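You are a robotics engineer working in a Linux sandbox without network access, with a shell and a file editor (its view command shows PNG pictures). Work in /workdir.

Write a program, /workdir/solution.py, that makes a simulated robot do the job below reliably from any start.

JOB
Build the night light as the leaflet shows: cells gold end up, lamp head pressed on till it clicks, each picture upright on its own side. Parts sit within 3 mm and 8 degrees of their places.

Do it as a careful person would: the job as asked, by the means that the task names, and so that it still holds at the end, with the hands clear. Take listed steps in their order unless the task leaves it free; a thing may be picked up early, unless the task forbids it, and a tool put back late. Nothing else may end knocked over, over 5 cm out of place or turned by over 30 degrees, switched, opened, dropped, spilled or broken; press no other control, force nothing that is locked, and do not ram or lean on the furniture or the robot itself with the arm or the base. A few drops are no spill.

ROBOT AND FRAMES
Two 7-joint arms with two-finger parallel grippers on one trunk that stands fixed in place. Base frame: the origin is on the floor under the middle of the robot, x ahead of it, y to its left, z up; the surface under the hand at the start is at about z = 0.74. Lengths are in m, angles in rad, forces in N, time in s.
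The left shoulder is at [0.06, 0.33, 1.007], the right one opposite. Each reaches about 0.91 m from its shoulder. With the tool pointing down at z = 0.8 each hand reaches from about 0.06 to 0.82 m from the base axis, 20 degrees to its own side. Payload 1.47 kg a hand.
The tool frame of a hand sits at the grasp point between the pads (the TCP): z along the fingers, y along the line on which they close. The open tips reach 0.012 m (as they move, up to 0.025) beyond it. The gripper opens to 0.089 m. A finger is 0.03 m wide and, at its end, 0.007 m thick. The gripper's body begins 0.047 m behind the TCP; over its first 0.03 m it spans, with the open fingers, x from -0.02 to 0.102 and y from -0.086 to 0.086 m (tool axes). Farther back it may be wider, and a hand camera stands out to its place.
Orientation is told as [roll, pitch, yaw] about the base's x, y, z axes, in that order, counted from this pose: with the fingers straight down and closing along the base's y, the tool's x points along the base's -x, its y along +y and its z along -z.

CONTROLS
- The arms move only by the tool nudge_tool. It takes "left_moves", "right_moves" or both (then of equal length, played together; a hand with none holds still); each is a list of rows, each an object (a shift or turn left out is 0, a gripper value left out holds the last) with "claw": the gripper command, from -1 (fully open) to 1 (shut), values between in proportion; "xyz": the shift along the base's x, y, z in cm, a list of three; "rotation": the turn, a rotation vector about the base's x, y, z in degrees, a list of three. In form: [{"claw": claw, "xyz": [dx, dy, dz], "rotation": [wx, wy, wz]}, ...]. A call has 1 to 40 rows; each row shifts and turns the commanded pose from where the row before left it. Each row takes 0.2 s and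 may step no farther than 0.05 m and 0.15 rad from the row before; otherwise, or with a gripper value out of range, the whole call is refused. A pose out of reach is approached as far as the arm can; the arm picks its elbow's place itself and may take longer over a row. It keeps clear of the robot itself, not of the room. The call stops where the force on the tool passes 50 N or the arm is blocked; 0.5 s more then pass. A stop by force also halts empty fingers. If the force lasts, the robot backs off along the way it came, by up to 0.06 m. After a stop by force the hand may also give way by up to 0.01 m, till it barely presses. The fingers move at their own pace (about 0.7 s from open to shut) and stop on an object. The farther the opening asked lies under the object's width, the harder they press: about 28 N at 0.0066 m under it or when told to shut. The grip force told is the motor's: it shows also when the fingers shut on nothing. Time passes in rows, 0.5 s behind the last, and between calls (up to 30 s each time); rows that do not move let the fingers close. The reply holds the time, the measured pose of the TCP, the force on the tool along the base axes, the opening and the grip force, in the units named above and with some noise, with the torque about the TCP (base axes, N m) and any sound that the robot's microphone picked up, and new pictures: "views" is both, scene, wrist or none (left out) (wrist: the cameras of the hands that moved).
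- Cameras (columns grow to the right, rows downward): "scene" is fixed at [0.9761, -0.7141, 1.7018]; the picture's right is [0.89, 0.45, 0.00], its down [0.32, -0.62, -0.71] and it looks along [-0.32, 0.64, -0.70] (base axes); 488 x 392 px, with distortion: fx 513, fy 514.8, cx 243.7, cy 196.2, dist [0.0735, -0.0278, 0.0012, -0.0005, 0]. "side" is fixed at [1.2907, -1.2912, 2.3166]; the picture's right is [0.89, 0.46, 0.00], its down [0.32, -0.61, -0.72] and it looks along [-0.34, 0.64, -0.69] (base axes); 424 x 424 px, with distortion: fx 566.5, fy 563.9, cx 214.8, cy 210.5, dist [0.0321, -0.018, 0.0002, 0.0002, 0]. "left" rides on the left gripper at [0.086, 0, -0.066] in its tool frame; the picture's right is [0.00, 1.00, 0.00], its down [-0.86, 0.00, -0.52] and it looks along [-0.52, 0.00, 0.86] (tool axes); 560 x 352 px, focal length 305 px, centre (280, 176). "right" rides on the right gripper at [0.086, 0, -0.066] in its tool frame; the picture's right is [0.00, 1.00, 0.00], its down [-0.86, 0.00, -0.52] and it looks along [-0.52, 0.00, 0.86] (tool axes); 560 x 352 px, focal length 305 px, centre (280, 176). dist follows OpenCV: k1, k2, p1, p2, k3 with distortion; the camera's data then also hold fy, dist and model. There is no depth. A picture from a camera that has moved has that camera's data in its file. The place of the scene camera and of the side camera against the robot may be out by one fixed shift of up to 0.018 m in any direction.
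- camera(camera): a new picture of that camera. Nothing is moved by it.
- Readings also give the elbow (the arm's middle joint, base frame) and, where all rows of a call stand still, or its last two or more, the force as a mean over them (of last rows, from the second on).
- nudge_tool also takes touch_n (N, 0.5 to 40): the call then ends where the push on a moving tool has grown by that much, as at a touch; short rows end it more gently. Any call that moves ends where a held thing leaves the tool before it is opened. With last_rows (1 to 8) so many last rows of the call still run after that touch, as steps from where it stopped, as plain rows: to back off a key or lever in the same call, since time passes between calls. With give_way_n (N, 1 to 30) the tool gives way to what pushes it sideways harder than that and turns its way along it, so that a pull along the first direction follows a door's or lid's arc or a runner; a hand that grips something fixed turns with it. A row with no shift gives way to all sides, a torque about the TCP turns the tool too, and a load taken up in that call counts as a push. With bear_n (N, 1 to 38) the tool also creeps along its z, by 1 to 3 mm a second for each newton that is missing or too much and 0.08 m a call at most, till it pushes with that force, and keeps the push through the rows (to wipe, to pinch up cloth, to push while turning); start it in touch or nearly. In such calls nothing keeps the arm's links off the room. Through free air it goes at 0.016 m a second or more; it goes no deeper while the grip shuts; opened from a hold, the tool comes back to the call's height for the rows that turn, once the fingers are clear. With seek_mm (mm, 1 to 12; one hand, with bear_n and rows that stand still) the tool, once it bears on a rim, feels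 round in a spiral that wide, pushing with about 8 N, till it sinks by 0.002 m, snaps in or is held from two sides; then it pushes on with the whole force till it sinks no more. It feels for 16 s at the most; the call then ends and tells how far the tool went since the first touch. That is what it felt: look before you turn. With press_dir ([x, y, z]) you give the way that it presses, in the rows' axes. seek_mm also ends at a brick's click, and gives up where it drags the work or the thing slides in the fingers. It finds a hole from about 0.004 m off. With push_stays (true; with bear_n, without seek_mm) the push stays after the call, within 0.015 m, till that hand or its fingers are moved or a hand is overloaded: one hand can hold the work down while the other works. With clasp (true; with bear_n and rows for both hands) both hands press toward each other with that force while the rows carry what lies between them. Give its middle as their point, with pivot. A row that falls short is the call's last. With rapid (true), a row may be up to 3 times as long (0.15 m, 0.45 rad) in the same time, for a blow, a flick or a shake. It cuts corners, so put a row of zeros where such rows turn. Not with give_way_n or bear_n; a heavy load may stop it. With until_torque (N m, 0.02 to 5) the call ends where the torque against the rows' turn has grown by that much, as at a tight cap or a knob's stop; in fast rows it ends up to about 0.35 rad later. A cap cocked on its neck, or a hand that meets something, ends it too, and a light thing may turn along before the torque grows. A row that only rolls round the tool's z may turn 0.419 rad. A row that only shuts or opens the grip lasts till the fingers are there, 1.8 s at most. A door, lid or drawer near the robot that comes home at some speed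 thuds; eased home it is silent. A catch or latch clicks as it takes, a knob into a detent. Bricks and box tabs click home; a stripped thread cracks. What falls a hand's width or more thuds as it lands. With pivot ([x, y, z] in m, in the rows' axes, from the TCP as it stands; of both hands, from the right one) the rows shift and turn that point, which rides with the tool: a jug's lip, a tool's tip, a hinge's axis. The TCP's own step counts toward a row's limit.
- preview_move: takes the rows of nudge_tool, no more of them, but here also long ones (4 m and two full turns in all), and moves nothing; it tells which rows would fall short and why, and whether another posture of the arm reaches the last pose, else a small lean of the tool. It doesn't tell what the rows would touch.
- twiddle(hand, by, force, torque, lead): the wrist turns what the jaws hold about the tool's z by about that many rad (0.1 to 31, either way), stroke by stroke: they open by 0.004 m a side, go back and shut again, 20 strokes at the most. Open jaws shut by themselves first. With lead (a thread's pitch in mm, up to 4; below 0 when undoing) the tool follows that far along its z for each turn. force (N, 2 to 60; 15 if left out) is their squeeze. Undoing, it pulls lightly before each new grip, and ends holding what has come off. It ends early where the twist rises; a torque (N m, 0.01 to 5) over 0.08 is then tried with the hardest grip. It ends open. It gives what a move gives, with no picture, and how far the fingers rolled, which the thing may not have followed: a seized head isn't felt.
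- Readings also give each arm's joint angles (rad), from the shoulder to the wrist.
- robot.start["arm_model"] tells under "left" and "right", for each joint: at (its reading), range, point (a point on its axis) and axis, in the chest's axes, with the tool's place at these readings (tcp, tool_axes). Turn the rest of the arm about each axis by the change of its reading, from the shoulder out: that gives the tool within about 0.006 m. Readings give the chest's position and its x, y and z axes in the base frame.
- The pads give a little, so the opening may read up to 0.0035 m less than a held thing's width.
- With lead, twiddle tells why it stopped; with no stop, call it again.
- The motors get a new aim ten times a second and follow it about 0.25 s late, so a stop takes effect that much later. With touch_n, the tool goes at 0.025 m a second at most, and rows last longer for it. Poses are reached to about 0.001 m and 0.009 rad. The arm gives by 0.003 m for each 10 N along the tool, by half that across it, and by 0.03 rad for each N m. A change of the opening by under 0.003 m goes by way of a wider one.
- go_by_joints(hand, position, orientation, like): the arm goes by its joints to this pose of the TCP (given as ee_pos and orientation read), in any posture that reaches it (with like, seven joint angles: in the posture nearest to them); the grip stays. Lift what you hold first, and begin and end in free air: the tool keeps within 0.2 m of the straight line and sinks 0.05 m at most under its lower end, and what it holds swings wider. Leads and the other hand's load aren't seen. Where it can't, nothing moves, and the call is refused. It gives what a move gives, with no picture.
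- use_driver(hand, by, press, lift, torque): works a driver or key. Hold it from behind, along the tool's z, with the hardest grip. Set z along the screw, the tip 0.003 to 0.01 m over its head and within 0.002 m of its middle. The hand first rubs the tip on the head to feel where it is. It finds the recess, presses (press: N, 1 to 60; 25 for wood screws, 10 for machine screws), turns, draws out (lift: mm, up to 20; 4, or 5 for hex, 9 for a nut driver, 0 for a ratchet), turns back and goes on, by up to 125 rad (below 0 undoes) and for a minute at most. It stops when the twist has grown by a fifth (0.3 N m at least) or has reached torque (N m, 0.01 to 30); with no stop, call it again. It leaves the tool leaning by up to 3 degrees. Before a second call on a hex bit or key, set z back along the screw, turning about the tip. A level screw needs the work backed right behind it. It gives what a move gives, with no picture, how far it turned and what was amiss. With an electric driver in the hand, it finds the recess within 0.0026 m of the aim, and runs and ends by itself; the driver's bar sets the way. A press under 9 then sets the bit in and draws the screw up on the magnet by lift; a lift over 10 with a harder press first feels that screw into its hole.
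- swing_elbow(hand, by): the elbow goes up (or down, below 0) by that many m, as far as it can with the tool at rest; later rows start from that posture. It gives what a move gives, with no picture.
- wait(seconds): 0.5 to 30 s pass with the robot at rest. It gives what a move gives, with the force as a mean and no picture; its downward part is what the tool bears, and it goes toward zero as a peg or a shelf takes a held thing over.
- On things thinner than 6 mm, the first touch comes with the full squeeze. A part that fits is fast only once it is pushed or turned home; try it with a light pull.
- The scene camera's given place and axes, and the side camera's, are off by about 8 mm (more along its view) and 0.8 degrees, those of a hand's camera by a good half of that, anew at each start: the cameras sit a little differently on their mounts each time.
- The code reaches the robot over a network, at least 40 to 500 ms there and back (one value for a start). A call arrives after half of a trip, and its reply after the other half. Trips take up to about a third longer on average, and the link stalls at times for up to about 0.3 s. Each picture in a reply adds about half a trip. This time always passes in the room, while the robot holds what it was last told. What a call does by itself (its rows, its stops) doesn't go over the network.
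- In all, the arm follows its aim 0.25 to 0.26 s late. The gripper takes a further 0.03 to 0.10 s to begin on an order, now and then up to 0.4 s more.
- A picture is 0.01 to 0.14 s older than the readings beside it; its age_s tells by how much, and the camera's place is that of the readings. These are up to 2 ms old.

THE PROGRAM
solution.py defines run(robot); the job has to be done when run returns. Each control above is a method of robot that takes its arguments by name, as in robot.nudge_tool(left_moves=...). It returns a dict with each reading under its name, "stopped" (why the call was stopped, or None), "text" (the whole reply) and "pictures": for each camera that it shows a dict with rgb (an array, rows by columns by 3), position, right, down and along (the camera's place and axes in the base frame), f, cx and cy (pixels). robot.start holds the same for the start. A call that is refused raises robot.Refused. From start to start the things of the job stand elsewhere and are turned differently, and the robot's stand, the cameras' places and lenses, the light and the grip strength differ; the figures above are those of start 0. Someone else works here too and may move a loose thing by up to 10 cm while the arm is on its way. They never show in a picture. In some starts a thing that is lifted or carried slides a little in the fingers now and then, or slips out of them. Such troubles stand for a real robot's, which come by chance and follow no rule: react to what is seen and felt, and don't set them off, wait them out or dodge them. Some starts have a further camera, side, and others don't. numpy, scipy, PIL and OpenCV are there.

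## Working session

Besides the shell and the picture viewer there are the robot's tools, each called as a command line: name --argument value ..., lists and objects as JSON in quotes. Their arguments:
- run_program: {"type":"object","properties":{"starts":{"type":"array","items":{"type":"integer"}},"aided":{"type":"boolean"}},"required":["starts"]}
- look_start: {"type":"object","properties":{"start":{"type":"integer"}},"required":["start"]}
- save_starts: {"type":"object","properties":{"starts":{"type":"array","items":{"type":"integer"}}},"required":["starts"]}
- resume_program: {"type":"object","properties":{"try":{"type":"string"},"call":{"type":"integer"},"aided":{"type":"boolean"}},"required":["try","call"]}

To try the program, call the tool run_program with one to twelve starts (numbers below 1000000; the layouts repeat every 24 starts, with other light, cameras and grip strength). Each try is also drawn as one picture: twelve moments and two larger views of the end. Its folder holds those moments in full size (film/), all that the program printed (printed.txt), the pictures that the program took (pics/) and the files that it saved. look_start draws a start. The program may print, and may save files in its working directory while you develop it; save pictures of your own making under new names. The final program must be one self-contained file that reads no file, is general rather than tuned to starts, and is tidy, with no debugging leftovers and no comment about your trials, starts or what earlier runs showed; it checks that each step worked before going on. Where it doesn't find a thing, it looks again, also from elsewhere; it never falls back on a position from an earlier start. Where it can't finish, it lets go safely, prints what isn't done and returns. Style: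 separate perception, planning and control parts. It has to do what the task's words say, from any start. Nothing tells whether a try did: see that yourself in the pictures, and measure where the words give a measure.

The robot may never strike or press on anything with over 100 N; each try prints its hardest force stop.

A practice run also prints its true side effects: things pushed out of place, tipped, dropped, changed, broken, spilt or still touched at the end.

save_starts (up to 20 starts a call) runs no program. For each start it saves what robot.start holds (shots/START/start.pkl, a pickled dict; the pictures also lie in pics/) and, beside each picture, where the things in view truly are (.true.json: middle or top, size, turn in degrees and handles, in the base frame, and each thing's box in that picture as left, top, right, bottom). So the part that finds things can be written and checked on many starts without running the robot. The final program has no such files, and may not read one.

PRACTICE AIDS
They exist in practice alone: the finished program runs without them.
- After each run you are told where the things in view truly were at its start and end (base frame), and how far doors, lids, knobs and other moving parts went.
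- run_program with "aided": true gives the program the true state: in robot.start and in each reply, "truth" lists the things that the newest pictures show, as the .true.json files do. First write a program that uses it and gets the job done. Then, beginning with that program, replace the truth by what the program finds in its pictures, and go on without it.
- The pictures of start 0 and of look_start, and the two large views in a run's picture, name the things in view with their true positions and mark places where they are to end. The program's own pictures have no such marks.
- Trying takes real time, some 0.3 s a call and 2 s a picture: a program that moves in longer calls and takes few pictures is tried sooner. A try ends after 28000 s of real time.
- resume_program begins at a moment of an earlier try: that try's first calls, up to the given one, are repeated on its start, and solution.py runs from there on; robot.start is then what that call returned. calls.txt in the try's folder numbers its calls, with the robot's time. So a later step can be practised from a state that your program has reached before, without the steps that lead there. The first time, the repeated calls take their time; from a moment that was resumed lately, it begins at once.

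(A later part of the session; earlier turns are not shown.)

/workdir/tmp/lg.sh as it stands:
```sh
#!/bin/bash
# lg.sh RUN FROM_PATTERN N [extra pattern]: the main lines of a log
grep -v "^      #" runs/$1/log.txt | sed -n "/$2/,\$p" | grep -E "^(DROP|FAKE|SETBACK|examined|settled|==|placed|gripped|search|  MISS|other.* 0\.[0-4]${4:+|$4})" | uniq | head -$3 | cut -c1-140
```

run_program --starts '[137,138,139,140,141,142,143,144,145,146,147,148]'

```text
start 137: the program ran to its end; ended at 572 s after 279 calls; force stops 0; side effects: none; picture: runs/019_start137/film.png
truly, at the start (base frame, m): night light base middle [0.64, 0.009, 0.759], turned -98.0 degrees; battery cell middle [0.463, 0.138, 0.77], turned -45.0 degrees; battery cell middle [0.506, 0.096, 0.77], turned -45.0 degrees; grooved post middle [0.502, 0.177, 0.812], turned -45.0 degrees; grooved post middle [0.544, 0.135, 0.812], turned -45.0 degrees; grooved post middle [0.541, 0.216, 0.812], turned -135.0 degrees; grooved post middle [0.583, 0.173, 0.812], turned 45.0 degrees; cat panel middle [0.763, -0.111, 0.8], turned -46.0 degrees; moon panel middle [0.706, -0.166, 0.8], turned -46.0 degrees; cloud panel middle [0.792, -0.083, 0.8], turned -46.0 degrees; star panel middle [0.735, -0.139, 0.8], turned -46.0 degrees; top frame middle [0.397, 0.032, 0.745], turned 51.0 degrees; lantern roof middle [0.674, -0.281, 0.764], turned -100.0 degrees; lamp head middle [0.495, -0.088, 0.771], turned 59.0 degrees; post holder middle [0.523, 0.155, 0.749], turned -45.0 degrees; night light leaflet middle [0.792, 0.216, 0.873], turned -34.0 degrees
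truly, at the end (base frame, m): night light base middle [0.64, 0.009, 0.759], turned -98.0 degrees; battery cell middle [0.644, 0.018, 0.784], turned 141.0 degrees; battery cell middle [0.642, 0.001, 0.784], turned -8.0 degrees; grooved post middle [0.604, 0.063, 0.813], turned -98.0 degrees; grooved post middle [0.589, -0.03, 0.813], turned -9.0 degrees; grooved post middle [0.696, 0.049, 0.813], turned 171.0 degrees; grooved post middle [0.682, -0.044, 0.813], turned 82.0 degrees; cat panel middle [0.596, 0.016, 0.814], turned 81.0 degrees; moon panel middle [0.636, -0.037, 0.814], turned -9.0 degrees; cloud panel middle [0.689, 0.003, 0.814], turned -98.0 degrees; star panel middle [0.649, 0.056, 0.814], turned -9.0 degrees; top frame middle [0.644, 0.008, 0.875], turned -8.0 degrees; lantern roof middle [0.644, 0.009, 0.896], turned -98.0 degrees; lamp head middle [0.643, 0.01, 0.802], turned 80.0 degrees
The night light is built.

start 138: the program ran to its end; ended at 609 s after 280 calls; force stops 0; side effects: none; picture: runs/019_start138/film.png
truly, at the start (base frame, m): night light base middle [0.593, 0.012, 0.759], turned -51.0 degrees; battery cell middle [0.484, 0.178, 0.77], turned -42.0 degrees; battery cell middle [0.529, 0.138, 0.77], turned -42.0 degrees; grooved post middle [0.521, 0.219, 0.812], turned -42.0 degrees; grooved post middle [0.566, 0.179, 0.812], turned -42.0 degrees; grooved post middle [0.558, 0.26, 0.812], turned -132.0 degrees; grooved post middle [0.602, 0.22, 0.812], turned 48.0 degrees; cat panel middle [0.765, -0.063, 0.8], turned -58.0 degrees; moon panel middle [0.697, -0.105, 0.8], turned -58.0 degrees; cloud panel middle [0.799, -0.042, 0.8], turned -58.0 degrees; star panel middle [0.731, -0.084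, 0.8], turned -58.0 degrees; top frame middle [0.423, 0.079, 0.745], turned -49.0 degrees; lantern roof middle [0.687, -0.252, 0.764], turned -41.0 degrees; lamp head middle [0.53, -0.11, 0.771], turned 6.0 degrees; post holder middle [0.544, 0.198, 0.749], turned -42.0 degrees
truly, at the end (base frame, m): night light base middle [0.593, 0.012, 0.759], turned -51.0 degrees; battery cell middle [0.589, 0.021, 0.784], turned -171.0 degrees; battery cell middle [0.601, 0.008, 0.784], turned 84.0 degrees; grooved post middle [0.601, 0.081, 0.813], turned -140.0 degrees; grooved post middle [0.528, 0.022, 0.813], turned -50.0 degrees; grooved post middle [0.661, 0.009, 0.813], turned 129.0 degrees; grooved post middle [0.588, -0.051, 0.813], turned 39.0 degrees; cat panel middle [0.558, -0.014, 0.814], turned -50.0 degrees; moon panel middle [0.624, -0.02, 0.814], turned 40.0 degrees; cloud panel middle [0.631, 0.045, 0.814], turned -50.0 degrees; star panel middle [0.564, 0.052, 0.814], turned -141.0 degrees; top frame middle [0.594, 0.014, 0.876], turned -50.0 degrees; lantern roof middle [0.593, 0.015, 0.896], turned -50.0 degrees; lamp head middle [0.595, 0.015, 0.802], turned 15.0 degrees
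The night light is built.
miss

start 139: the program ran to its end; ended at 573 s after 285 calls; force stops 0; side effects: none; picture: runs/019_start139/film.png
truly, at the start (base frame, m): night light base middle [0.606, -0.087, 0.759], turned -70.0 degrees; battery cell middle [0.497, 0.096, 0.77], turned -54.0 degrees; battery cell middle [0.533, 0.048, 0.77], turned -54.0 degrees; grooved post middle [0.541, 0.129, 0.812], turned -54.0 degrees; grooved post middle [0.577, 0.08, 0.812], turned -54.0 degrees; grooved post middle [0.585, 0.161, 0.812], turned -144.0 degrees; grooved post middle [0.621, 0.113, 0.812], turned 36.0 degrees; cat panel middle [0.82, -0.16, 0.8], turned -55.0 degrees; moon panel middle [0.754, -0.205, 0.8], turned -55.0 degrees; cloud panel middle [0.852, -0.137, 0.8], turned -55.0 degrees; star panel middle [0.787, -0.182, 0.8], turned -55.0 degrees; top frame middle [0.413, 0.007, 0.745], turned -42.0 degrees; lantern roof middle [0.671, -0.296, 0.764], turned 106.0 degrees; lamp head middle [0.554, -0.238, 0.771], turned -10.0 degrees; post holder middle [0.559, 0.103, 0.749], turned -54.0 degrees; night light leaflet middle [0.811, 0.202, 0.873], turned -43.0 degrees
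truly, at the end (base frame, m): night light base middle [0.606, -0.087, 0.759], turned -70.0 degrees; battery cell middle [0.606, -0.077, 0.784], turned 169.0 degrees; battery cell middle [0.612, -0.093, 0.784], turned 155.0 degrees; grooved post middle [0.669, -0.113, 0.813], turned 110.0 degrees; grooved post middle [0.549, -0.056, 0.813], turned -70.0 degrees; grooved post middle [0.637, -0.025, 0.813], turned -160.0 degrees; grooved post middle [0.581, -0.145, 0.813], turned 20.0 degrees; cat panel middle [0.564, -0.1, 0.814], turned -70.0 degrees; moon panel middle [0.625, -0.129, 0.814], turned 19.0 degrees; cloud panel middle [0.653, -0.069, 0.814], turned -70.0 degrees; star panel middle [0.593, -0.041, 0.814], turned 20.0 degrees; top frame middle [0.609, -0.086, 0.875], turned -70.0 degrees; lantern roof middle [0.609, -0.085, 0.896], turned 110.0 degrees; lamp head middle [0.609, -0.085, 0.802], turned -5.0 degrees
The night light is built.
miss

start 140: the program ran to its end; ended at 719 s after 336 calls; force stops 0; side effects: none; picture: runs/019_start140/film.png
truly, at the start (base frame, m): night light base middle [0.643, -0.019, 0.759], turned -69.0 degrees; battery cell middle [0.502, 0.11, 0.77], turned -33.0 degrees; battery cell middle [0.553, 0.078, 0.77], turned -33.0 degrees; grooved post middle [0.532, 0.157, 0.812], turned -33.0 degrees; grooved post middle [0.583, 0.124, 0.812], turned -33.0 degrees; grooved post middle [0.562, 0.203, 0.812], turned -123.0 degrees; grooved post middle [0.612, 0.17, 0.812], turned 57.0 degrees; cat panel middle [0.799, -0.122, 0.8], turned -60.0 degrees; moon panel middle [0.73, -0.163, 0.8], turned -60.0 degrees; cloud panel middle [0.834, -0.102, 0.8], turned -60.0 degrees; star panel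 middle [0.765, -0.142, 0.8], turned -60.0 degrees; top frame middle [0.429, 0.008, 0.745], turned -127.0 degrees; lantern roof middle [0.665, -0.294, 0.764], turned 38.0 degrees; lamp head middle [0.569, -0.153, 0.771], turned -59.0 degrees; post holder middle [0.558, 0.139, 0.749], turned -33.0 degrees; panel holder middle [0.782, -0.133, 0.755], turned -60.0 degrees
truly, at the end (base frame, m): night light base middle [0.642, -0.019, 0.759], turned -69.0 degrees; battery cell middle [0.642, -0.008, 0.784], turned 167.0 degrees; battery cell middle [0.648, -0.025, 0.784], turned -39.0 degrees; grooved post middle [0.618, -0.078, 0.813], turned 21.0 degrees; grooved post middle [0.584, 0.009, 0.813], turned -68.0 degrees; grooved post middle [0.671, 0.044, 0.813], turned -159.0 degrees; grooved post middle [0.706, -0.043, 0.813], turned 112.0 degrees; cat panel middle [0.601, -0.034, 0.814], turned -68.0 degrees; moon panel middle [0.663, -0.061, 0.814], turned 22.0 degrees; cloud panel middle [0.688, 0.0, 0.814], turned -68.0 degrees; star panel middle [0.628, 0.027, 0.814], turned 22.0 degrees; top frame middle [0.643, -0.016, 0.876], turned -158.0 degrees; lantern roof middle [0.644, -0.017, 0.896], turned 22.0 degrees; lamp head middle [0.644, -0.017, 0.802], turned -54.0 degrees
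The night light is built.
miss; the base was not found

start 141: the program ran to its end; ended at 685 s after 342 calls; force stops 0; side effects: none; picture: runs/019_start141/film.png
truly, at the start (base frame, m): night light base middle [0.599, -0.09, 0.759], turned -50.0 degrees; battery cell middle [0.488, 0.116, 0.77], turned -47.0 degrees; battery cell middle [0.529, 0.072, 0.77], turned -47.0 degrees; grooved post middle [0.529, 0.154, 0.812], turned -47.0 degrees; grooved post middle [0.569, 0.11, 0.812], turned -47.0 degrees; grooved post middle [0.569, 0.191, 0.812], turned -137.0 degrees; grooved post middle [0.61, 0.147, 0.812], turned 43.0 degrees; cat panel middle [0.79, -0.107, 0.8], turned -51.0 degrees; moon panel middle [0.728, -0.157, 0.8], turned -51.0 degrees; cloud panel middle [0.821, -0.082, 0.8], turned -51.0 degrees; star panel middle [0.759, -0.132, 0.8], turned -51.0 degrees; top frame middle [0.407, -0.002, 0.745], turned -50.0 degrees; lantern roof middle [0.729, -0.309, 0.764], turned 136.0 degrees; lamp head middle [0.628, -0.23, 0.771], turned 109.0 degrees; post holder middle [0.549, 0.13, 0.749], turned -47.0 degrees
truly, at the end (base frame, m): night light base middle [0.598, -0.091, 0.759], turned -49.0 degrees; battery cell middle [0.594, -0.083, 0.784], turned -170.0 degrees; battery cell middle [0.605, -0.095, 0.784], turned 145.0 degrees; grooved post middle [0.666, -0.093, 0.813], turned 130.0 degrees; grooved post middle [0.534, -0.083, 0.813], turned -49.0 degrees; grooved post middle [0.605, -0.022, 0.813], turned -139.0 degrees; grooved post middle [0.595, -0.155, 0.813], turned 41.0 degrees; cat panel middle [0.564, -0.119, 0.814], turned -49.0 degrees; moon panel middle [0.631, -0.123, 0.814], turned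 41.0 degrees; cloud panel middle [0.636, -0.058, 0.814], turned -49.0 degrees; star panel middle [0.57, -0.053, 0.814], turned -139.0 degrees; top frame middle [0.6, -0.089, 0.876], turned -49.0 degrees; lantern roof middle [0.6, -0.089, 0.896], turned 131.0 degrees; lamp head middle [0.6, -0.089, 0.802], turned -123.0 degrees
The night light is built.
miss; the lamp keeps moving; miss; miss; miss; miss

start 142: the simulator could not run this start; take another

start 143: the program ran to its end; ended at 597 s after 290 calls; force stops 0; side effects: none; picture: runs/019_start143/film.png
truly, at the start (base frame, m): night light base middle [0.637, -0.015, 0.759], turned -94.0 degrees; battery cell middle [0.675, 0.235, 0.77], turned -102.0 degrees; battery cell middle [0.663, 0.177, 0.77], turned -102.0 degrees; grooved post middle [0.729, 0.224, 0.812], turned -102.0 degrees; grooved post middle [0.716, 0.165, 0.812], turned -102.0 degrees; grooved post middle [0.783, 0.213, 0.812], turned 168.0 degrees; grooved post middle [0.77, 0.154, 0.812], turned -12.0 degrees; cat panel middle [0.725, -0.177, 0.8], turned -101.0 degrees; moon panel middle [0.647, -0.162, 0.8], turned -101.0 degrees; cloud panel middle [0.765, -0.185, 0.8], turned -101.0 degrees; star panel middle [0.686, -0.169, 0.8], turned -101.0 degrees; top frame middle [0.542, 0.177, 0.745], turned -92.0 degrees; lantern roof middle [0.521, -0.195, 0.764], turned 128.0 degrees; lamp head middle [0.501, -0.055, 0.771], turned -117.0 degrees; panel holder middle [0.705, -0.174, 0.755], turned -101.0 degrees
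truly, at the end (base frame, m): night light base middle [0.638, -0.015, 0.759], turned -94.0 degrees; battery cell middle [0.641, -0.006, 0.784], turned 146.0 degrees; battery cell middle [0.64, -0.023, 0.784], turned 101.0 degrees; grooved post middle [0.596, 0.036, 0.813], turned -94.0 degrees; grooved post middle [0.69, 0.03, 0.813], turned 176.0 degrees; grooved post middle [0.684, -0.065, 0.813], turned 86.0 degrees; grooved post middle [0.59, -0.058, 0.813], turned -4.0 degrees; cat panel middle [0.593, -0.01, 0.814], turned -94.0 degrees; moon panel middle [0.637, -0.061, 0.814], turned 176.0 degrees; cloud panel middle [0.687, -0.018, 0.814], turned -94.0 degrees; star panel middle [0.643, 0.033, 0.814], turned 176.0 degrees; top frame middle [0.64, -0.015, 0.875], turned -94.0 degrees; lantern roof middle [0.641, -0.015, 0.896], turned 175.0 degrees; lamp head middle [0.641, -0.015, 0.802], turned -106.0 degrees
The night light is built.

start 144: the program ran to its end; ended at 582 s after 311 calls; force stops 0; side effects: none; picture: runs/019_start144/film.png
truly, at the start (base frame, m): night light base middle [0.587, 0.014, 0.759], turned -21.0 degrees; battery cell middle [0.443, 0.188, 0.77], turned -42.0 degrees; battery cell middle [0.488, 0.148, 0.77], turned -42.0 degrees; grooved post middle [0.48, 0.229, 0.812], turned -42.0 degrees; grooved post middle [0.524, 0.189, 0.812], turned -42.0 degrees; grooved post middle [0.516, 0.27, 0.812], turned -132.0 degrees; grooved post middle [0.561, 0.23, 0.812], turned 48.0 degrees; cat panel middle [0.766, -0.031, 0.8], turned -50.0 degrees; moon panel middle [0.704, -0.082, 0.8], turned -50.0 degrees; cloud panel middle [0.796, -0.005, 0.8], turned -50.0 degrees; star panel middle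 [0.735, -0.056, 0.8], turned -50.0 degrees; top frame middle [0.363, 0.071, 0.745], turned -65.0 degrees; lantern roof middle [0.633, -0.223, 0.764], turned -111.0 degrees; lamp head middle [0.499, -0.129, 0.771], turned 116.0 degrees; post holder middle [0.502, 0.208, 0.749], turned -42.0 degrees; panel holder middle [0.75, -0.045, 0.755], turned -50.0 degrees
truly, at the end (base frame, m): night light base middle [0.587, 0.014, 0.759], turned -21.0 degrees; battery cell middle [0.58, 0.02, 0.784], turned 84.0 degrees; battery cell middle [0.596, 0.014, 0.784], turned 99.0 degrees; grooved post middle [0.56, 0.078, 0.813], turned -111.0 degrees; grooved post middle [0.526, -0.009, 0.813], turned -21.0 degrees; grooved post middle [0.648, 0.044, 0.813], turned 159.0 degrees; grooved post middle [0.614, -0.044, 0.813], turned 68.0 degrees; cat panel middle [0.569, -0.027, 0.814], turned -22.0 degrees; moon panel middle [0.631, 0.0, 0.814], turned 68.0 degrees; cloud panel middle [0.604, 0.061, 0.814], turned -21.0 degrees; star panel middle [0.544, 0.035, 0.814], turned -112.0 degrees; top frame middle [0.587, 0.016, 0.875], turned -21.0 degrees; lantern roof middle [0.586, 0.017, 0.896], turned -111.0 degrees; lamp head middle [0.587, 0.017, 0.802], turned 125.0 degrees
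The night light is built.

start 145: the program ran to its end; ended at 723 s after 325 calls; force stops 0; side effects: none; picture: runs/019_start145/film.png
truly, at the start (base frame, m): night light base middle [0.518, 0.052, 0.759], turned -42.0 degrees; battery cell middle [0.422, 0.204, 0.77], turned -38.0 degrees; battery cell middle [0.47, 0.167, 0.77], turned -38.0 degrees; grooved post middle [0.456, 0.247, 0.812], turned -38.0 degrees; grooved post middle [0.504, 0.21, 0.812], turned -38.0 degrees; grooved post middle [0.49, 0.291, 0.812], turned -128.0 degrees; grooved post middle [0.537, 0.254, 0.812], turned 52.0 degrees; cat panel middle [0.69, -0.023, 0.8], turned -24.0 degrees; moon panel middle [0.657, -0.096, 0.8], turned -24.0 degrees; cloud panel middle [0.706, 0.013, 0.8], turned -24.0 degrees; star panel middle [0.673, -0.059, 0.8], turned -24.0 degrees; top frame middle [0.314, 0.127, 0.745], turned -41.0 degrees; lantern roof middle [0.603, -0.202, 0.764], turned -101.0 degrees; lamp head middle [0.385, -0.029, 0.771], turned -163.0 degrees; post holder middle [0.48, 0.228, 0.749], turned -38.0 degrees; panel holder middle [0.682, -0.042, 0.755], turned -24.0 degrees
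truly, at the end (base frame, m): night light base middle [0.518, 0.051, 0.759], turned -42.0 degrees; battery cell middle [0.513, 0.06, 0.784], turned -165.0 degrees; battery cell middle [0.525, 0.049, 0.784], turned 33.0 degrees; grooved post middle [0.516, 0.121, 0.813], turned -132.0 degrees; grooved post middle [0.452, 0.051, 0.813], turned -43.0 degrees; grooved post middle [0.586, 0.057, 0.813], turned 138.0 degrees; grooved post middle [0.523, -0.013, 0.813], turned 48.0 degrees; cat panel middle [0.487, 0.019, 0.814], turned -42.0 degrees; moon panel middle [0.554, 0.022, 0.814], turned 48.0 degrees; cloud panel middle [0.551, 0.088, 0.814], turned -43.0 degrees; star panel middle [0.484, 0.086, 0.814], turned 48.0 degrees; top frame middle [0.519, 0.054, 0.875], turned -42.0 degrees; lantern roof middle [0.519, 0.054, 0.896], turned -42.0 degrees; lamp head middle [0.519, 0.054, 0.802], turned -144.0 degrees; post holder middle [0.48, 0.228, 0.749], turned -38.0 degrees
The night light is built.
miss; the star panel slipped out of the fingers; the right arm fell short: stopped (right hand): the held thing left the tool; the commanded pose is now the measured one

start 146: the program ran to its end; ended at 562 s after 309 calls; force stops 0; side effects: none; picture: runs/019_start146/film.png
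truly, at the start (base frame, m): night light base middle [0.549, 0.004, 0.759], turned -50.0 degrees; battery cell middle [0.42, 0.184, 0.77], turned -40.0 degrees; battery cell middle [0.466, 0.146, 0.77], turned -40.0 degrees; grooved post middle [0.455, 0.226, 0.812], turned -40.0 degrees; grooved post middle [0.501, 0.188, 0.812], turned -40.0 degrees; grooved post middle [0.49, 0.269, 0.812], turned -130.0 degrees; grooved post middle [0.536, 0.23, 0.812], turned 50.0 degrees; cat panel middle [0.734, -0.026, 0.8], turned -37.0 degrees; moon panel middle [0.686, -0.09, 0.8], turned -37.0 degrees; cloud panel middle [0.758, 0.006, 0.8], turned -37.0 degrees; star panel middle [0.71, -0.058, 0.8], turned -37.0 degrees; top frame middle [0.362, 0.091, 0.745], turned -47.0 degrees; lantern roof middle [0.644, -0.213, 0.764], turned 62.0 degrees; lamp head middle [0.405, -0.036, 0.771], turned -78.0 degrees; post holder middle [0.478, 0.206, 0.749], turned -40.0 degrees; panel holder middle [0.722, -0.043, 0.755], turned -37.0 degrees
truly, at the end (base frame, m): night light base middle [0.549, 0.004, 0.759], turned -50.0 degrees; grooved post middle [0.557, 0.073, 0.813], turned -140.0 degrees; grooved post middle [0.484, 0.013, 0.813], turned -50.0 degrees; grooved post middle [0.617, 0.001, 0.813], turned 130.0 degrees; grooved post middle [0.544, -0.06, 0.813], turned 40.0 degrees; cat panel middle [0.513, -0.023, 0.814], turned -50.0 degrees; moon panel middle [0.581, -0.029, 0.814], turned 40.0 degrees; cloud panel middle [0.586, 0.037, 0.814], turned -50.0 degrees; star panel middle [0.521, 0.043, 0.814], turned 40.0 degrees; top frame middle [0.551, 0.005, 0.875], turned -50.0 degrees; lantern roof middle [0.55, 0.007, 0.896], turned 40.0 degrees; lamp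 head middle [0.551, 0.007, 0.802], turned -68.0 degrees; post holder middle [0.478, 0.206, 0.749], turned -40.0 degrees
The night light is built.
miss; miss; miss

start 147: the program ran to its end; ended at 1015 s after 398 calls; force stops 0; side effects: none; picture: runs/019_start147/film.png
truly, at the start (base frame, m): night light base middle [0.591, 0.03, 0.759], turned -51.0 degrees; battery cell middle [0.437, 0.138, 0.77], turned -35.0 degrees; battery cell middle [0.486, 0.103, 0.77], turned -35.0 degrees; grooved post middle [0.469, 0.183, 0.812], turned -35.0 degrees; grooved post middle [0.518, 0.148, 0.812], turned -35.0 degrees; grooved post middle [0.501, 0.228, 0.812], turned -125.0 degrees; grooved post middle [0.55, 0.193, 0.812], turned 55.0 degrees; cat panel middle [0.758, -0.023, 0.8], turned -53.0 degrees; moon panel middle [0.694, -0.071, 0.8], turned -53.0 degrees; cloud panel middle [0.79, 0.001, 0.8], turned -53.0 degrees; star panel middle [0.726, -0.047, 0.8], turned -53.0 degrees; top frame middle [0.344, 0.058, 0.745], turned -30.0 degrees; lantern roof middle [0.758, -0.207, 0.764], turned -54.0 degrees; lamp head middle [0.491, -0.11, 0.771], turned 37.0 degrees; post holder middle [0.494, 0.164, 0.749], turned -35.0 degrees; panel holder middle [0.742, -0.036, 0.755], turned -53.0 degrees
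truly, at the end (base frame, m): night light base middle [0.591, 0.03, 0.759], turned -51.0 degrees; battery cell middle [0.587, 0.039, 0.784], turned -172.0 degrees; battery cell middle [0.598, 0.026, 0.784], turned 23.0 degrees; grooved post middle [0.585, -0.034, 0.813], turned 39.0 degrees; grooved post middle [0.526, 0.04, 0.813], turned -51.0 degrees; grooved post middle [0.6, 0.099, 0.813], turned -141.0 degrees; grooved post middle [0.659, 0.025, 0.813], turned 129.0 degrees; cat panel middle [0.555, 0.004, 0.814], turned -52.0 degrees; moon panel middle [0.622, -0.004, 0.814], turned -141.0 degrees; cloud panel middle [0.629, 0.062, 0.814], turned -52.0 degrees; star panel middle [0.564, 0.069, 0.814], turned 39.0 degrees; top frame middle [0.593, 0.031, 0.875], turned -51.0 degrees; lantern roof middle [0.594, 0.033, 0.896], turned -51.0 degrees; lamp head middle [0.593, 0.033, 0.802], turned 46.0 degrees
The night light is built.
miss; the moon panel slipped out of the fingers; the right arm fell short: stopped (right hand): the held thing left the tool; the commanded pose is now the measured one; the moon panel keeps moving

start 148: the program ran to its end; ended at 2048 s after 727 calls; force stops 0; side effects: none; picture: runs/019_start148/film.png
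truly, at the start (base frame, m): night light base middle [0.518, 0.052, 0.759], turned -60.0 degrees; battery cell middle [0.396, 0.188, 0.77], turned -46.0 degrees; battery cell middle [0.437, 0.145, 0.77], turned -46.0 degrees; grooved post middle [0.436, 0.226, 0.812], turned -46.0 degrees; grooved post middle [0.477, 0.183, 0.812], turned -46.0 degrees; grooved post middle [0.475, 0.264, 0.812], turned -136.0 degrees; grooved post middle [0.517, 0.221, 0.812], turned 44.0 degrees; cat panel middle [0.697, -0.011, 0.8], turned -32.0 degrees; moon panel middle [0.654, -0.079, 0.8], turned -32.0 degrees; cloud panel middle [0.718, 0.023, 0.8], turned -32.0 degrees; star panel middle [0.675, -0.045, 0.8], turned -32.0 degrees; top frame middle [0.317, 0.078, 0.745], turned -38.0 degrees; lantern roof middle [0.571, -0.209, 0.764], turned -141.0 degrees; lamp head middle [0.454, -0.074, 0.771], turned -43.0 degrees; night light leaflet middle [0.73, 0.247, 0.873], turned -45.0 degrees; post holder middle [0.456, 0.203, 0.749], turned -46.0 degrees
truly, at the end (base frame, m): night light base middle [0.516, 0.048, 0.759], turned -55.0 degrees; battery cell middle [0.523, 0.044, 0.784], turned 139.0 degrees; battery cell middle [0.513, 0.058, 0.784], turned 65.0 degrees; grooved post middle [0.528, 0.119, 0.813], turned -145.0 degrees; grooved post middle [0.514, -0.02, 0.815], turned 35.0 degrees; grooved post middle [0.584, 0.039, 0.813], turned 123.0 degrees; grooved post middle [0.451, 0.067, 0.814], turned 35.0 degrees; cat panel middle [0.482, 0.026, 0.817], turned -55.0 degrees; moon panel middle [0.543, 0.016, 0.814], turned 29.0 degrees; cloud panel middle [0.557, 0.078, 0.814], turned -55.0 degrees; star panel middle [0.49, 0.093, 0.814], turned 34.0 degrees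; top frame middle [0.323, 0.061, 0.745], turned -45.0 degrees; lantern roof middle [0.571, -0.209, 0.764], turned -141.0 degrees; lamp head middle [0.518, 0.05, 0.802], turned -23.0 degrees; post holder middle [0.456, 0.203, 0.749], turned -46.0 degrees
Stopped: no grasp reaches both the post and its place
Not fitted: post, post, post, star panel, moon panel, cat panel, top frame, roof
the cell slipped out of the fingers; the left arm fell short: stopped (left hand): the held thing left the tool; the commanded pose is now the measured one; miss; the post slipped out of the fingers; the post keeps moving; miss; miss; miss; miss; miss; miss; miss; miss; miss; miss; miss; miss; miss; miss; miss; miss; miss; the top frame does not go into its place; the top frame does not sit in its
```

```bash
cd /workdir; cat tmp/o1.txt tmp/o2.txt; ps aux | grep bench | head; cat runs/019_start148/printed.txt | head -30; tmp/lg.sh 019_start148 "^==" 150
```

```text
018_start130:228 star panel [0.541 0.072 0.799] z[-0.4  0.9  0. ] y0.42 | STUCK 68s
018_start130:274 cloud panel [0.549 0.191 0.742] z[-0.6 -0.8  0. ] y1.00 | drag[20.  0.] table:6 base:2 1917s
018_start131:217 cloud panel [0.707 0.088 0.756] z[0.2 1.  0.2] y0.97 | base:2 2s
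018_start131:278 star panel [ 0.584 -0.13   0.757] z[-0.8 -0.6 -0. ] y0.93 | drag[-20.   0.] STUCK 99s
018_start131:391 cat panel [ 0.74  -0.322  0.742] z[ 0.1 -1.   0. ] y1.00 | table:9 base:2 85s
018_start132:220 cloud panel [0.648 0.019 0.754] z[-0.6  0.8  0.1] y0.98 | drag[ 71. -71.] base:2 107s
018_start132:371 moon panel [ 0.464 -0.076  0.742] z[-1.   0.2  0. ] y1.00 | base:2 2s
018_start133:217 star panel [0.581 0.534 0.758] z[ 0.  1. -0.] y0.92 | STUCK 44s
018_start133:244 cloud panel [0.667 0.526 0.816] z[-0.  -0.4  0.9] y0.42 | base:1 5s
018_start134:267 cat panel [0.621 0.043 0.814] z[-0.1 -0.1  1. ] y0.10 | base:1 0s
018_start134:329 moon panel [0.74  0.102 0.74 ] z[0.2 1.  0. ] y1.00 | STUCK 82s
018_start136:252 star panel [ 0.654 -0.041  0.806] z[-0.6  0.2  0.8] y0.19 | base:3 7s
agent     7403  0.0  0.0   4320  2640 ?        S    09:18   0:00 grep bench
Stopped: no grasp reaches both the post and its place
Not fitted: post, post, post, star panel, moon panel, cat panel, top frame, roof
the cell slipped out of the fingers; the left arm fell short: stopped (left hand): the held thing left the tool; the commanded pose is now the measured one; miss; the post slipped out of the fingers; the post keeps moving; miss; miss; miss; miss; miss; miss; miss; miss; miss; miss; miss; miss; miss; miss; miss; miss; miss; the top frame does not go into its place; the top frame does not sit in its
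== cell left [  0. -12.   0.] 0.014 base [-0.0086  0.      0.02  ] [0. 0. 1.]
gripped 0.0144 [ 7.88 -0.27 52.02] [ 7.9   0.   52.03]
SETBACK the cell slipped out of the fingers
SETBACK the left arm fell short: stopped (left hand): the held thing left the tool; the commanded pose is now the measured one
examined cell 0.8538 [0.4086 0.0909 0.7477] [-0.3129 -0.9494 -0.0262]
settled None [0.4086 0.0909 0.747 ] [-0.313  -0.9498 -0.    ]
== cell left [  0. -12.   0.] 0.014 base [-0.0086  0.      0.02  ] [0. 0. 1.]
gripped 0.0145 [ 7.8  -0.08 52.23] [ 7.9   0.   52.03]
  MISS
placed 1.069 0.7911 1
== drag cell left [ 0. -0.  0.] [0.4047 0.0764 0.779 ] [-0.0362 -0.1352  0.    ]
examined cell 0.8989 [ 0.3782 -0.0374  0.7475] [-0.3048 -0.9523 -0.0124]
settled None [ 0.3782 -0.0374  0.747 ] [-0.3048 -0.9524 -0.    ]
== cell left [  0. -45.   0.] 0.014 post holder [ 0.03  -0.055  0.006] [0. 0. 1.]
gripped 0.0142 [16.45 -0.33 48.5 ] [17.03  0.   48.9 ]
placed 1.109 0.9027 1
== cell left [  0. -12.   0.] 0.014 base [0.0086 0.     0.02  ] [0. 0. 1.]
gripped 0.0145 [ 0.34  0.53 52.75] [ 0.9   0.   52.03]
placed 0.6581 0.7605 1
== lamp left [ 0. -0.  0.] 0.046 base [0.   0.   0.03] [0. 0. 1.]
gripped 0.0463 [ 0.46  0.52 51.09] [ 0.    0.   49.63]
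placed 0.762 0.9887 1
== post left [  0.  -0. -90.] 0.018 base [-0.047  0.047  0.02 ] [0. 0. 1.]
gripped 0.0179 [ -0.88  -0.43 104.62] [  0.     0.   104.82]
placed -0.002653 0.8654 1
== post left [ 0. -0.  0.] 0.018 base [0.047 0.047 0.02 ] [0. 0. 1.]
gripped 0.0179 [ -0.3   -0.05 105.31] [  0.     0.   104.82]
placed 0.8505 0.8098 1
== post left [ 0. -0. 90.] 0.018 base [ 0.047 -0.047  0.02 ] [0. 0. 1.]
gripped 0.0178 [ -0.29  -0.09 104.81] [  0.     0.   104.82]
SETBACK the post slipped out of the fingers
examined post 0.7803 [0.4947 0.1529 0.7683] [-0.395  -0.9184  0.0213]
settled None [0.4947 0.1529 0.7683] [-0.395  -0.9184  0.0213]
other post 0.331 505
examined post 0.7113 [0.4709 0.1763 0.8121] [-0.1098 -0.1024  0.9887]
settled None [0.4709 0.1763 0.8121] [-0.1098 -0.1024  0.9887]
== drag post left [-0. 20. 60.] [0.5038 0.192  0.8058] [0.0693 0.04   0.    ]
examined post 0.2769 [0.5534 0.194  0.7682] [-0.4995 -0.8663  0.001 ]
settled None [0.5534 0.194  0.7682] [-0.4995 -0.8663  0.001 ]
examined post 0.7858 [0.4709 0.1763 0.8119] [-0.1078 -0.1031  0.9888]
settled None [0.4709 0.1763 0.8119] [-0.1078 -0.1031  0.9888]
examined post 0.8107 [0.5288 0.1687 0.7683] [-0.4342 -0.9005  0.0256]
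settled None [0.5288 0.1687 0.7683] [-0.4342 -0.9005  0.0256]
== post left [180. -65.  90.] 0.018 None [ 0.4947 -0.0883  0.749 ] [-1.  0.  0.]
gripped 0.018 [64.08  0.51 -6.53] [64.53  0.   -6.87]
examined post 0.8076 [ 0.4439 -0.0873  0.7491] [-1.      0.0036  0.0008]
settled None [ 0.4439 -0.0873  0.749 ] [-1.      0.0036 -0.    ]
== post left [  0. -45. -90.] 0.018 base [-0.047 -0.047  0.02 ] [0. 0. 1.]
gripped 0.018 [61.19 -1.12 90.33] [60.87  0.   89.87]
search base 0.9098 [0.52   0.0542 0.74  ]
placed 0.04507 0.8181 1
== post left [  0.  -0. 180.] 0.018 base [ 0.047 -0.047  0.02 ] [0. 0. 1.]
examined post 0.7466 [0.4711 0.1882 0.8121] [-0.1013  0.1075  0.989 ]
settled None [0.4711 0.1882 0.8121] [-0.1013  0.1075  0.989 ]
SETBACK the post keeps moving
== post left [  0.  -0. 180.] 0.018 base [ 0.047 -0.047  0.02 ] [0. 0. 1.]
gripped 0.018 [ -0.08   0.14 104.85] [  0.     0.   104.82]
placed -0.1884 0.8643 1
== cloud panel left [ 0. 12.  0.] 0.003 base [0.    0.047 0.02 ] [0. 0. 1.]
gripped 0.0029 [-19.69   0.66 106.42] [-19.96   0.   105.87]
placed 1.107 1 1
== star panel right [ 0. -0.  0.] 0.003 base [-0.047  0.     0.02 ] [0. 0. 1.]
gripped 0.0027 [  0.17   0.15 107.82] [  0.     0.   107.97]
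placed 1.393 1 1
== cat panel left [ 0. 12.  0.] 0.003 base [ 0.    -0.047  0.02 ] [0. 0. 1.]
gripped 0.0028 [-20.39  -0.27 105.33] [-19.96   0.   105.87]
  MISS
placed 14.97 0.8058 1
placed 0.7668 0.8022 3
== moon panel right [ 0. -0.  0.] 0.003 base [0.047 0.    0.02 ] [0. 0. 1.]
gripped 0.0028 [ -0.38  -0.09 108.38] [  0.     0.   107.97]
placed -0.01609 0.975 1
== top frame right [ 0. -0.  0.] 0.031 base [0.   0.   0.13] [0. 0. 1.]
gripped 0.0302 [  0.43 -44.69  24.77] [  0.   -45.5   25.97]
  MISS
SETBACK the top frame does not go into its place
examined top frame 0.9081 [0.3218 0.0618 0.7454] [ 0.0006 -0.0025  1.    ]
settled None [0.3218 0.0618 0.7455] [-0.  0.  1.]
== top frame right [ 0. -0.  0.] 0.031 base [0.   0.   0.13] [0. 0. 1.]
gripped 0.0305 [ -0.2  -44.9   25.47] [  0.   -45.5   25.97]
placed 5.171 0.5039 1
placed 6.325 0.9222 3
placed 5.983 0.912 3
placed 2.811 0.4678 3
SETBACK the top frame does not sit in its place
search base 0.1367 [0.6104 0.213  0.74  ]
search base 0.1521 [0.6136 0.2168 0.74  ]
search base 0.1941 [0.5501 0.1356 0.74  ]
search base 0.2053 [0.5152 0.1819 0.74  ]
search base 0.1974 [0.5569 0.1303 0.74  ]
search base 0.3071 [0.5186 0.0499 0.74  ]
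examined top frame 0.9169 [0.5194 0.0523 0.8819] [ 0.0728 -0.0563  0.9958]
settled None [0.5194 0.0523 0.8819] [ 0.0728 -0.0563  0.9958]
other post 0.3353 212
examined post 0.6436 [0.528  0.1189 0.8233] [-0.0388  0.0432  0.9983]
settled None [0.528  0.1189 0.8233] [-0.0388  0.0432  0.9983]
other post 0.3224 228
examined post 0.5312 [ 0.5124 -0.0175  0.8089] [0.0415 0.0388 0.9984]
settled None [ 0.5124 -0.0175  0.8089] [0.0415 0.0388 0.9984]
other post 0.4749 206
examined post 0.4215 [0.4495 0.0638 0.8151] [-0.0045  0.1474  0.9891]
settled None [0.4495 0.0638 0.8151] [-0.0045  0.1474  0.9891]
other moon panel 0.2756 55
== top frame right [ 0. -0.  0.] 0.031 None [0.3217 0.0617 0.74  ] [0. 0. 1.]
gripped 0.0303 [ -0.07 -44.69  25.63] [  0.   -45.5   25.97]
examined top frame 0.9138 [0.3229 0.0618 0.7452] [-0.0006 -0.0013  1.    ]
settled None [0.3229 0.0618 0.7455] [-0. -0.  1.]
examined post 0.6907 [0.4511 0.0662 0.8138] [-0.0398  0.0821  0.9958]
settled None [0.4511 0.0662 0.8138] [-0.0398  0.0821  0.9958]
examined post 0.8169 [ 0.5146 -0.0203  0.815 ] [ 0.125  -0.0677  0.9898]
settled None [ 0.5146 -0.0203  0.815 ] [ 0.125  -0.0677  0.9898]
examined post 0.6129 [0.5258 0.1158 0.8136] [0.0027 0.1066 0.9943]
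settled None [0.5258 0.1158 0.8136] [0.0027 0.1066 0.9943]
examined post 0.7378 [0.5281 0.1185 0.8137] [-0.0363  0.0585  0.9976]
settled None [0.5281 0.1185 0.8137] [-0.0363  0.0585  0.9976]
other moon panel 0.1727 179
examined moon panel 0.7326 [0.5435 0.016  0.8149] [ 0.0036 -0.0019  1.    ]
settled None [0.5435 0.016  0.8149] [ 0.0036 -0.0019  1.    ]
other star panel 0.4549 144
examined star panel 0.7051 [0.4879 0.0909 0.8149] [-0.0447  0.0747  0.9962]
settled None [0.4879 0.0909 0.8149] [-0.0447  0.0747  0.9962]
other cat panel 0.1987 218
examined cat panel 0.8785 [0.4824 0.0253 0.8178] [-0.0173  0.0773  0.9969]
settled None [0.4824 0.0253 0.8178] [-0.0173  0.0773  0.9969]
SETBACK no grasp reaches both the post and its place
```

View /workdir/runs/019_start148/film.png

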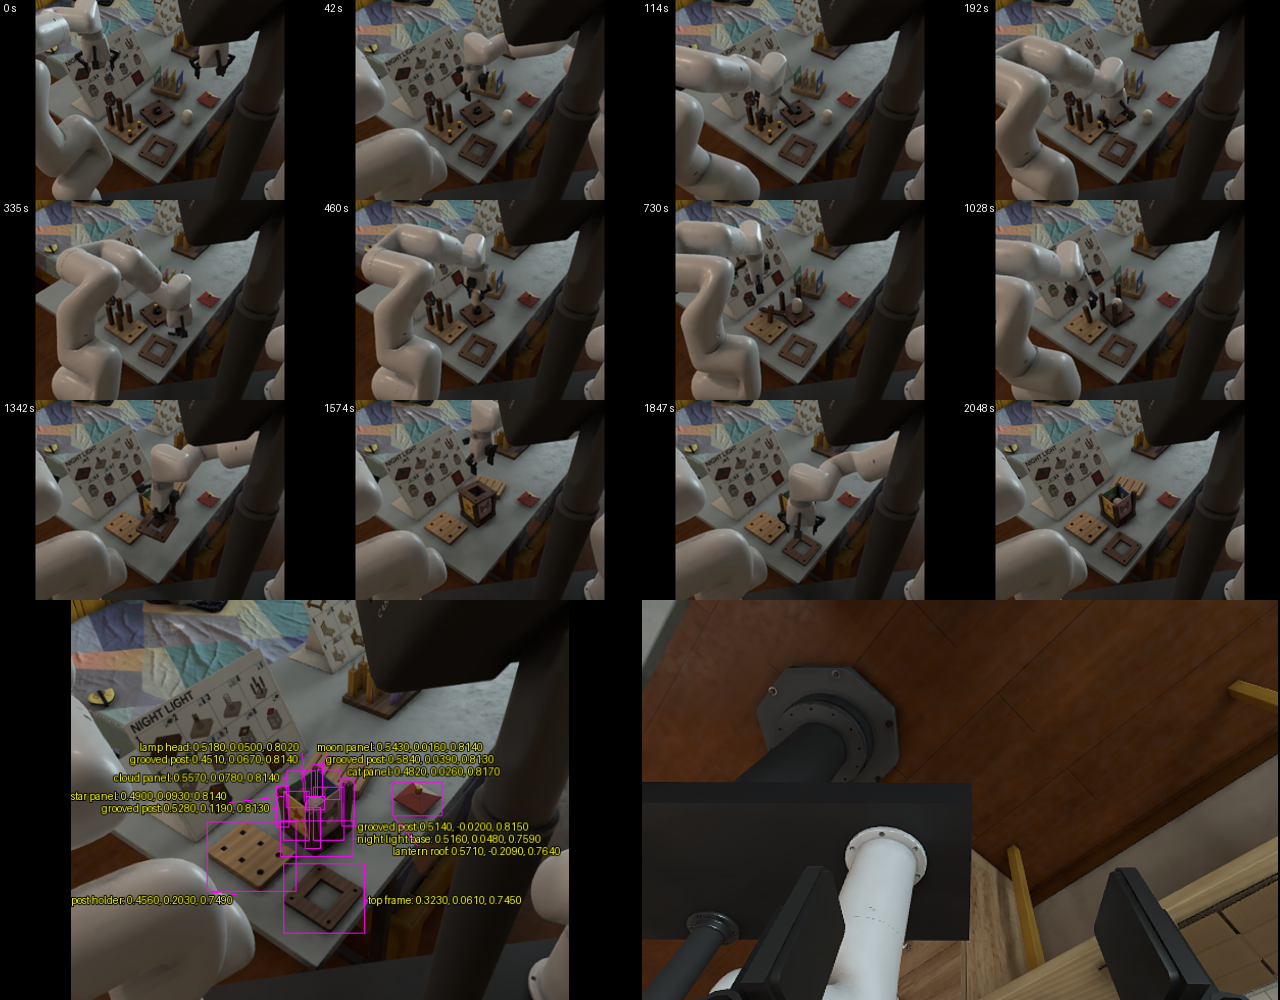

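```bash
cd /workdir; grep -v "^      #" runs/019_start140/log.txt | grep -n -B14 -A25 "base was not found" | cut -c1-150 | head -70
```

```text
272-in hand [ 0.0306 -0.0092 -0.7261] [-0.0069  0.0222  0.0078] (0.8357 159)
273-   shown 60 held
274-follow base [ 0.3311 -0.0864 -0.    ] 0.2535 0.7888 220
275-in hand [-8.68 -0.01  2.54] [ 0.14 11.4   1.3 ] (0.4315 161)
276-   shown 61 held
277-  aim [ 0.  0. 20.] [-0.04  0.44 19.72] [ 1.78 -3.64  0.16]
278-  down [-0.33  0.97 12.24] -0.3
279-  MISS
280-follow base [-0.5712 -0.0982 -0.    ] 0.1027 0.596 200
281-   shown 62 gone
282-search base 0.3124 [0.628  0.0059 0.74  ]
283-search base 0.2196 [ 0.5595 -0.0493  0.74  ]
284-search base 0.04693 [ 0.4888 -0.1088  0.74  ]
285-search base 0.05696 [ 0.4788 -0.0664  0.74  ]
286:SETBACK the base was not found
287-STEP call 303
288-in hand [-6.62  0.42  1.92] [0.4  6.06 1.02] (0.3457 164)
289-   shown 63 held
290-examined roof 0.9341 [ 0.5664 -0.1853  0.7628] [-0.001   0.0034  1.    ]
291-settled None [ 0.5664 -0.1853  0.7635] [-0.  0.  1.]
292-   shown 64 examined
293-   shown 65 examined
294-   shown 66 examined
295-cost 0.008076
296-== roof right [ 0. -0.  0.] 0.0174 base [0.    0.    0.131] [0. 0. 1.]
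297-follow roof [ 0.3268 -0.3294 -0.    ] 0.03914 0.9106 152
298-   shown 67 pick
299-gripped 0.0177 [ 0.41  0.07 56.93] [ 0.    0.   57.33]
300-in hand [ 0.245   0.0415 -0.6791] [ 0.0351  0.0002 -0.0267] (0.8569 158)
301-   shown 68 held
302-follow base [-0.1486 -0.0896 -0.    ] -0.06691 0.7242 220
303-in hand [-0.8182  0.0377  0.8736] [-0.0057  0.0232  0.0269] (0.8402 160)
304-   shown 69 held
305-  aim [ 0.  0. 20.] [-0.32 -0.22 19.94] [-0.0717 -0.0542  0.1639]
306-  down [ 0.98 -0.28  1.44] 0.5
307-in hand [ 1.91  0.01 -0.03] [ 0.0823 -0.1483  0.0095] (0.8306 158)
308-   shown 70 held
309-  seen [-0.9257 -1.0633  1.1194]
310-follow base [ 0.0918 -0.4032 -0.    ] 0.1072 0.6222 391
311-placed 1.17 0.8952 1
```

```bash
cd /workdir && grep -v "^      #" runs/019_start148/log.txt | grep -E "^(grooves|made out|examined post|== post|== drag|   shown.*(examined|after)|placed|fallen)" | cut -c1-120 | sed -n 1,175p | awk '{printf "%s | ", $0} END {print ""}' | fold -w 4000 | head -5
```

```text
grooves [149.  91.  34.  77.] | grooves [217. 143.  55. 114.] | grooves [156.  93.  59. 107.] | grooves [169. 106.  52. 100.] | made out (0.84 0.39) | fallen [0.4086 0.0909 0.7474] [-0.3127 -0.9493 -0.0326] 0.8422 0.8443 | made out (0.85 0.39) |    shown 7 examined |    shown 8 examined |    shown 9 examined | placed 1.069 0.7911 1 |    shown 15 after | == drag cell left [ 0. -0.  0.] [0.4047 0.0764 0.779 ] [-0.0362 -0.1352  0.    ] |    shown 16 examined |    shown 17 examined |    shown 18 examined | placed 1.109 0.9027 1 |    shown 23 after | placed 0.6581 0.7605 1 |    shown 28 after | placed 0.762 0.9887 1 |    shown 33 after | == post left [  0.  -0. -90.] 0.018 base [-0.047  0.047  0.02 ] [0. 0. 1.] | placed -0.002653 0.8654 1 |    shown 38 after | == post left [ 0. -0.  0.] 0.018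 base [0.047 0.047 0.02 ] [0. 0. 1.] | placed 0.8505 0.8098 1 |    shown 43 after | == post left [ 0. -0. 90.] 0.018 base [ 0.047 -0.047  0.02 ] [0. 0. 1.] | grooves [-24. -53. -44. -15.] | grooves [-53. -67. -68. -54.] | grooves [-75. -51. -63. -88.] | grooves [-76. -78. -77. -75.] | grooves [-79. -99. -85. -65.] | grooves [ -83. -108. -100.  -75.] | made out (0.65 0.65 0.67 0.6 0.54 0.51) | fallen [0.4957 0.1618 0.7647] [ 0.3976  0.9173 -0.0192] 0.6546 0.6677 | grooves [27. -4.  1. 31.] | grooves [ -96.  -81.  -97. -111.] | grooves [-58. -39. -49. -68.] | grooves [31. 63. 66. 34.] | grooves [-73. -85. -69. -56.] | grooves [-72. -83. -67. -56.] | made out (0.72 0.54 0.63 0.78 0.61 0.64) | fallen [0.4947 0.1531 0.7685] [-0.3952 -0.9183  0.0217] 0.7158 0.7774 | grooves [109.  56.  60. 113.] | grooves [-113.  -60. -122. -175.] | grooves [-121.  -94. -115. -142.] | grooves [ -94. -104. -116. -105.] | grooves [-161. -197. -162. -127.] | grooves [-161. -202. -166. -125.] | made out (0.78 0.68 0.54 0.59 0.53 0.6) | examined post 0.7803 [0.4947 0.1529 0.7683] [-0.395  -0.9184  0.0213] |    shown 50 examined |    shown 51 examined |    shown 52 examined | examined post 0.7113 [0.4709 0.1763 0.8121] [-0.1098 -0.1024  0.9887] |    shown 53 examined |    shown 54 examined |    shown 55 examined | == drag post left [-0. 20. 60.] [0.5038 0.192  0.8058] [0.0693 0.04   0.    ] | examined post 0.2769 [0.5534 0.194  0.7682] [-0.4995 -0.8663  0.001 ] |    shown 56 examined |    shown 57 examined |    shown 58 examined | examined post 0.7858 [0.4709 0.1763 0.8119] [-0.1078 -0.1031  0.9888] |    shown 59 examined |    shown 60 examined |    shown 61 examined | grooves [60. 26. 17. 50.] | grooves [ -71.  -40.  -83. -114.] | grooves [-81. -86. -87. -81.] | grooves [ 84. 115. 105.  75.] | grooves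 [-61. -72. -51. -40.] | grooves [-54. -85. -61. -29.] | made out (0.76 0.63 0.74 0.82 0.68 0.67) | fallen [0.5288 0.1687 0.7683] [-0.433  -0.901   0.0252] 0.7628 0.8243 | grooves [168. 147.  91. 112.] | grooves [-129.  -99.  -67.  -97.] | grooves [-188. -154. -111. -145.] | grooves [75. 81. 21. 15.] | grooves [-155. -129. -100. -125.] | grooves [-160. -133. -105. -132.] | made out (0.81 0.69 0.64 0.76 0.59 0.59) | examined post 0.8107 [0.5288 0.1687 0.7683] [-0.4342 -0.9005  0.0256] |    shown 66 examined |    shown 67 examined |    shown 68 examined | == post left [180. -65.  90.] 0.018 None [ 0.4947 -0.0883  0.749 ] [-1.  0.  0.] | examined post 0.8076 [ 0.4439 -0.0873  0.7491] [-1.      0.0036  0.0008] |    shown 72 examined |    shown 73 examined |    shown 74 examined | == post left [  0. -45. -90.] 0.018 base [-0.047 -0.047  0.02 ] [0. 0. 1.] | placed 0.04507 0.8181 1 |    shown 80 after | == post left [  0.  -0. 180.] 0.018 base [ 0.047 -0.047  0.02 ] [0. 0. 1.] | grooves [81. 52. 27. 56.] | grooves [ -86.  -82. -107. -110.] | grooves [-81. -89. -73. -65.] | grooves [ -7.   8.  -9. -24.] | grooves [-76. -58. -78. -96.] | grooves [-62. -91. -90. -62.] | made out (0.74 0.53 0.59 0.64 0.56 0.52) | fallen [0.4711 0.1883 0.8122] [-0.1011  0.1064  0.9892] 0.7424 0.7431 | grooves [27. 56. 80. 52.] | grooves [-39. -57. -48. -30.] | grooves [-117. -124. -116. -109.] | grooves 
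[ -1. -18.   0.  17.] | grooves [-113. -121. -126. -118.] | grooves [-29. -26. -45. -48.] | made out (0.75 0.53 0.49 0.64 0.49 0.55) | fallen [0.4711 0.1883 0.8122] [-0.1011  0.1064  0.9892] 0.5887 0.7458 | fallen [0.4664 0.1694 0.7971] [-0.0225  0.4493  0.8931] 0 0 | fallen [0.4461 0.2138 0.7772] [ 0.5884 -0.499   0.6362] 0 0 | fallen [0.4662 0.1731 0.8095] [0.0194 0.4774 0.8785] 0.4087 0.4087 | fallen [0.4683 0.1966 0.7702] [ 0.0793 -0.0902  0.9928] 0 0 | fallen [0.4728 0.1866 0.7959] [-0.1018  0.109   0.9888] 0 0 | grooves [-174. -154. -172. -191.] | grooves [-168. -149. -157. -177.] | grooves [-144. -138. -166. -173.] | grooves [-140. -178. -199. -161.] | grooves [-124. -150. -164. -139.] | grooves [-181. -185. -169. -165.] | made out (0.43 0.42 0.4 0.39 0.47 0.41) | fallen [0.4726 0.1871 0.8064] [0.076  0.0158 0.997 ] 0.4244 0.4738 | grooves [170. 114.  53. 109.] | grooves [-165. -165. -205. -205.] | grooves [-189. -193. -175. -172.] | grooves [ -8.  29. -15. -53.] | grooves [-181. -169. -176. -187.] | grooves [-92. -97. -59. -54.] | made out (0.75 0.5 0.57 0.62 0.51 0.5) | examined post 0.7466 [0.4711 0.1882 0.8121] [-0.1013  0.1075  0.989 ] |    shown 86 examined |    shown 87 examined |    shown 88 examined | == post left [  0.  -0. 180.] 0.018 base [ 0.047 -0.047  0.02 ] [0. 0. 1.] | placed -0.1884 0.8643 1 |    shown 93 after | placed 1.107 1 1 |    shown 98 after | placed 1.393 1 1 |    shown 103 after | placed 14.97 0.8058 1 |    shown 116 after | placed 0.7668 0.8022 3 |    shown 117 after |    shown 118 after | placed -0.01609 0.975 1 |    shown 123 after |    shown 136 examined |    shown 137 examined |    shown 138 examined | placed 5.171 0.5039 1 |    shown 143 after | placed 6.325 0.9222 3 |    shown 144 after |    shown 145 after | placed 5.983 0.912 3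 |    shown 146 after |    shown 147 after | placed 2.811 0.4678 3 |    shown 148 after |    shown 149 after | made out (1.17 0.53) | fallen [0.5193 0.0523 0.8817] [ 0.0734 -0.053   0.9959] 0.8746 0.8746 | made out (1.22 0.5) |    shown 154 examined |    shown 155 examined |    shown 156 examined | examined post 0.6436 [0.528  0.1189 0.8233] [-0.0388  0.0432  0.9983] |    shown 157 examined |    shown 158 examined |    shown 159 examined | 
```

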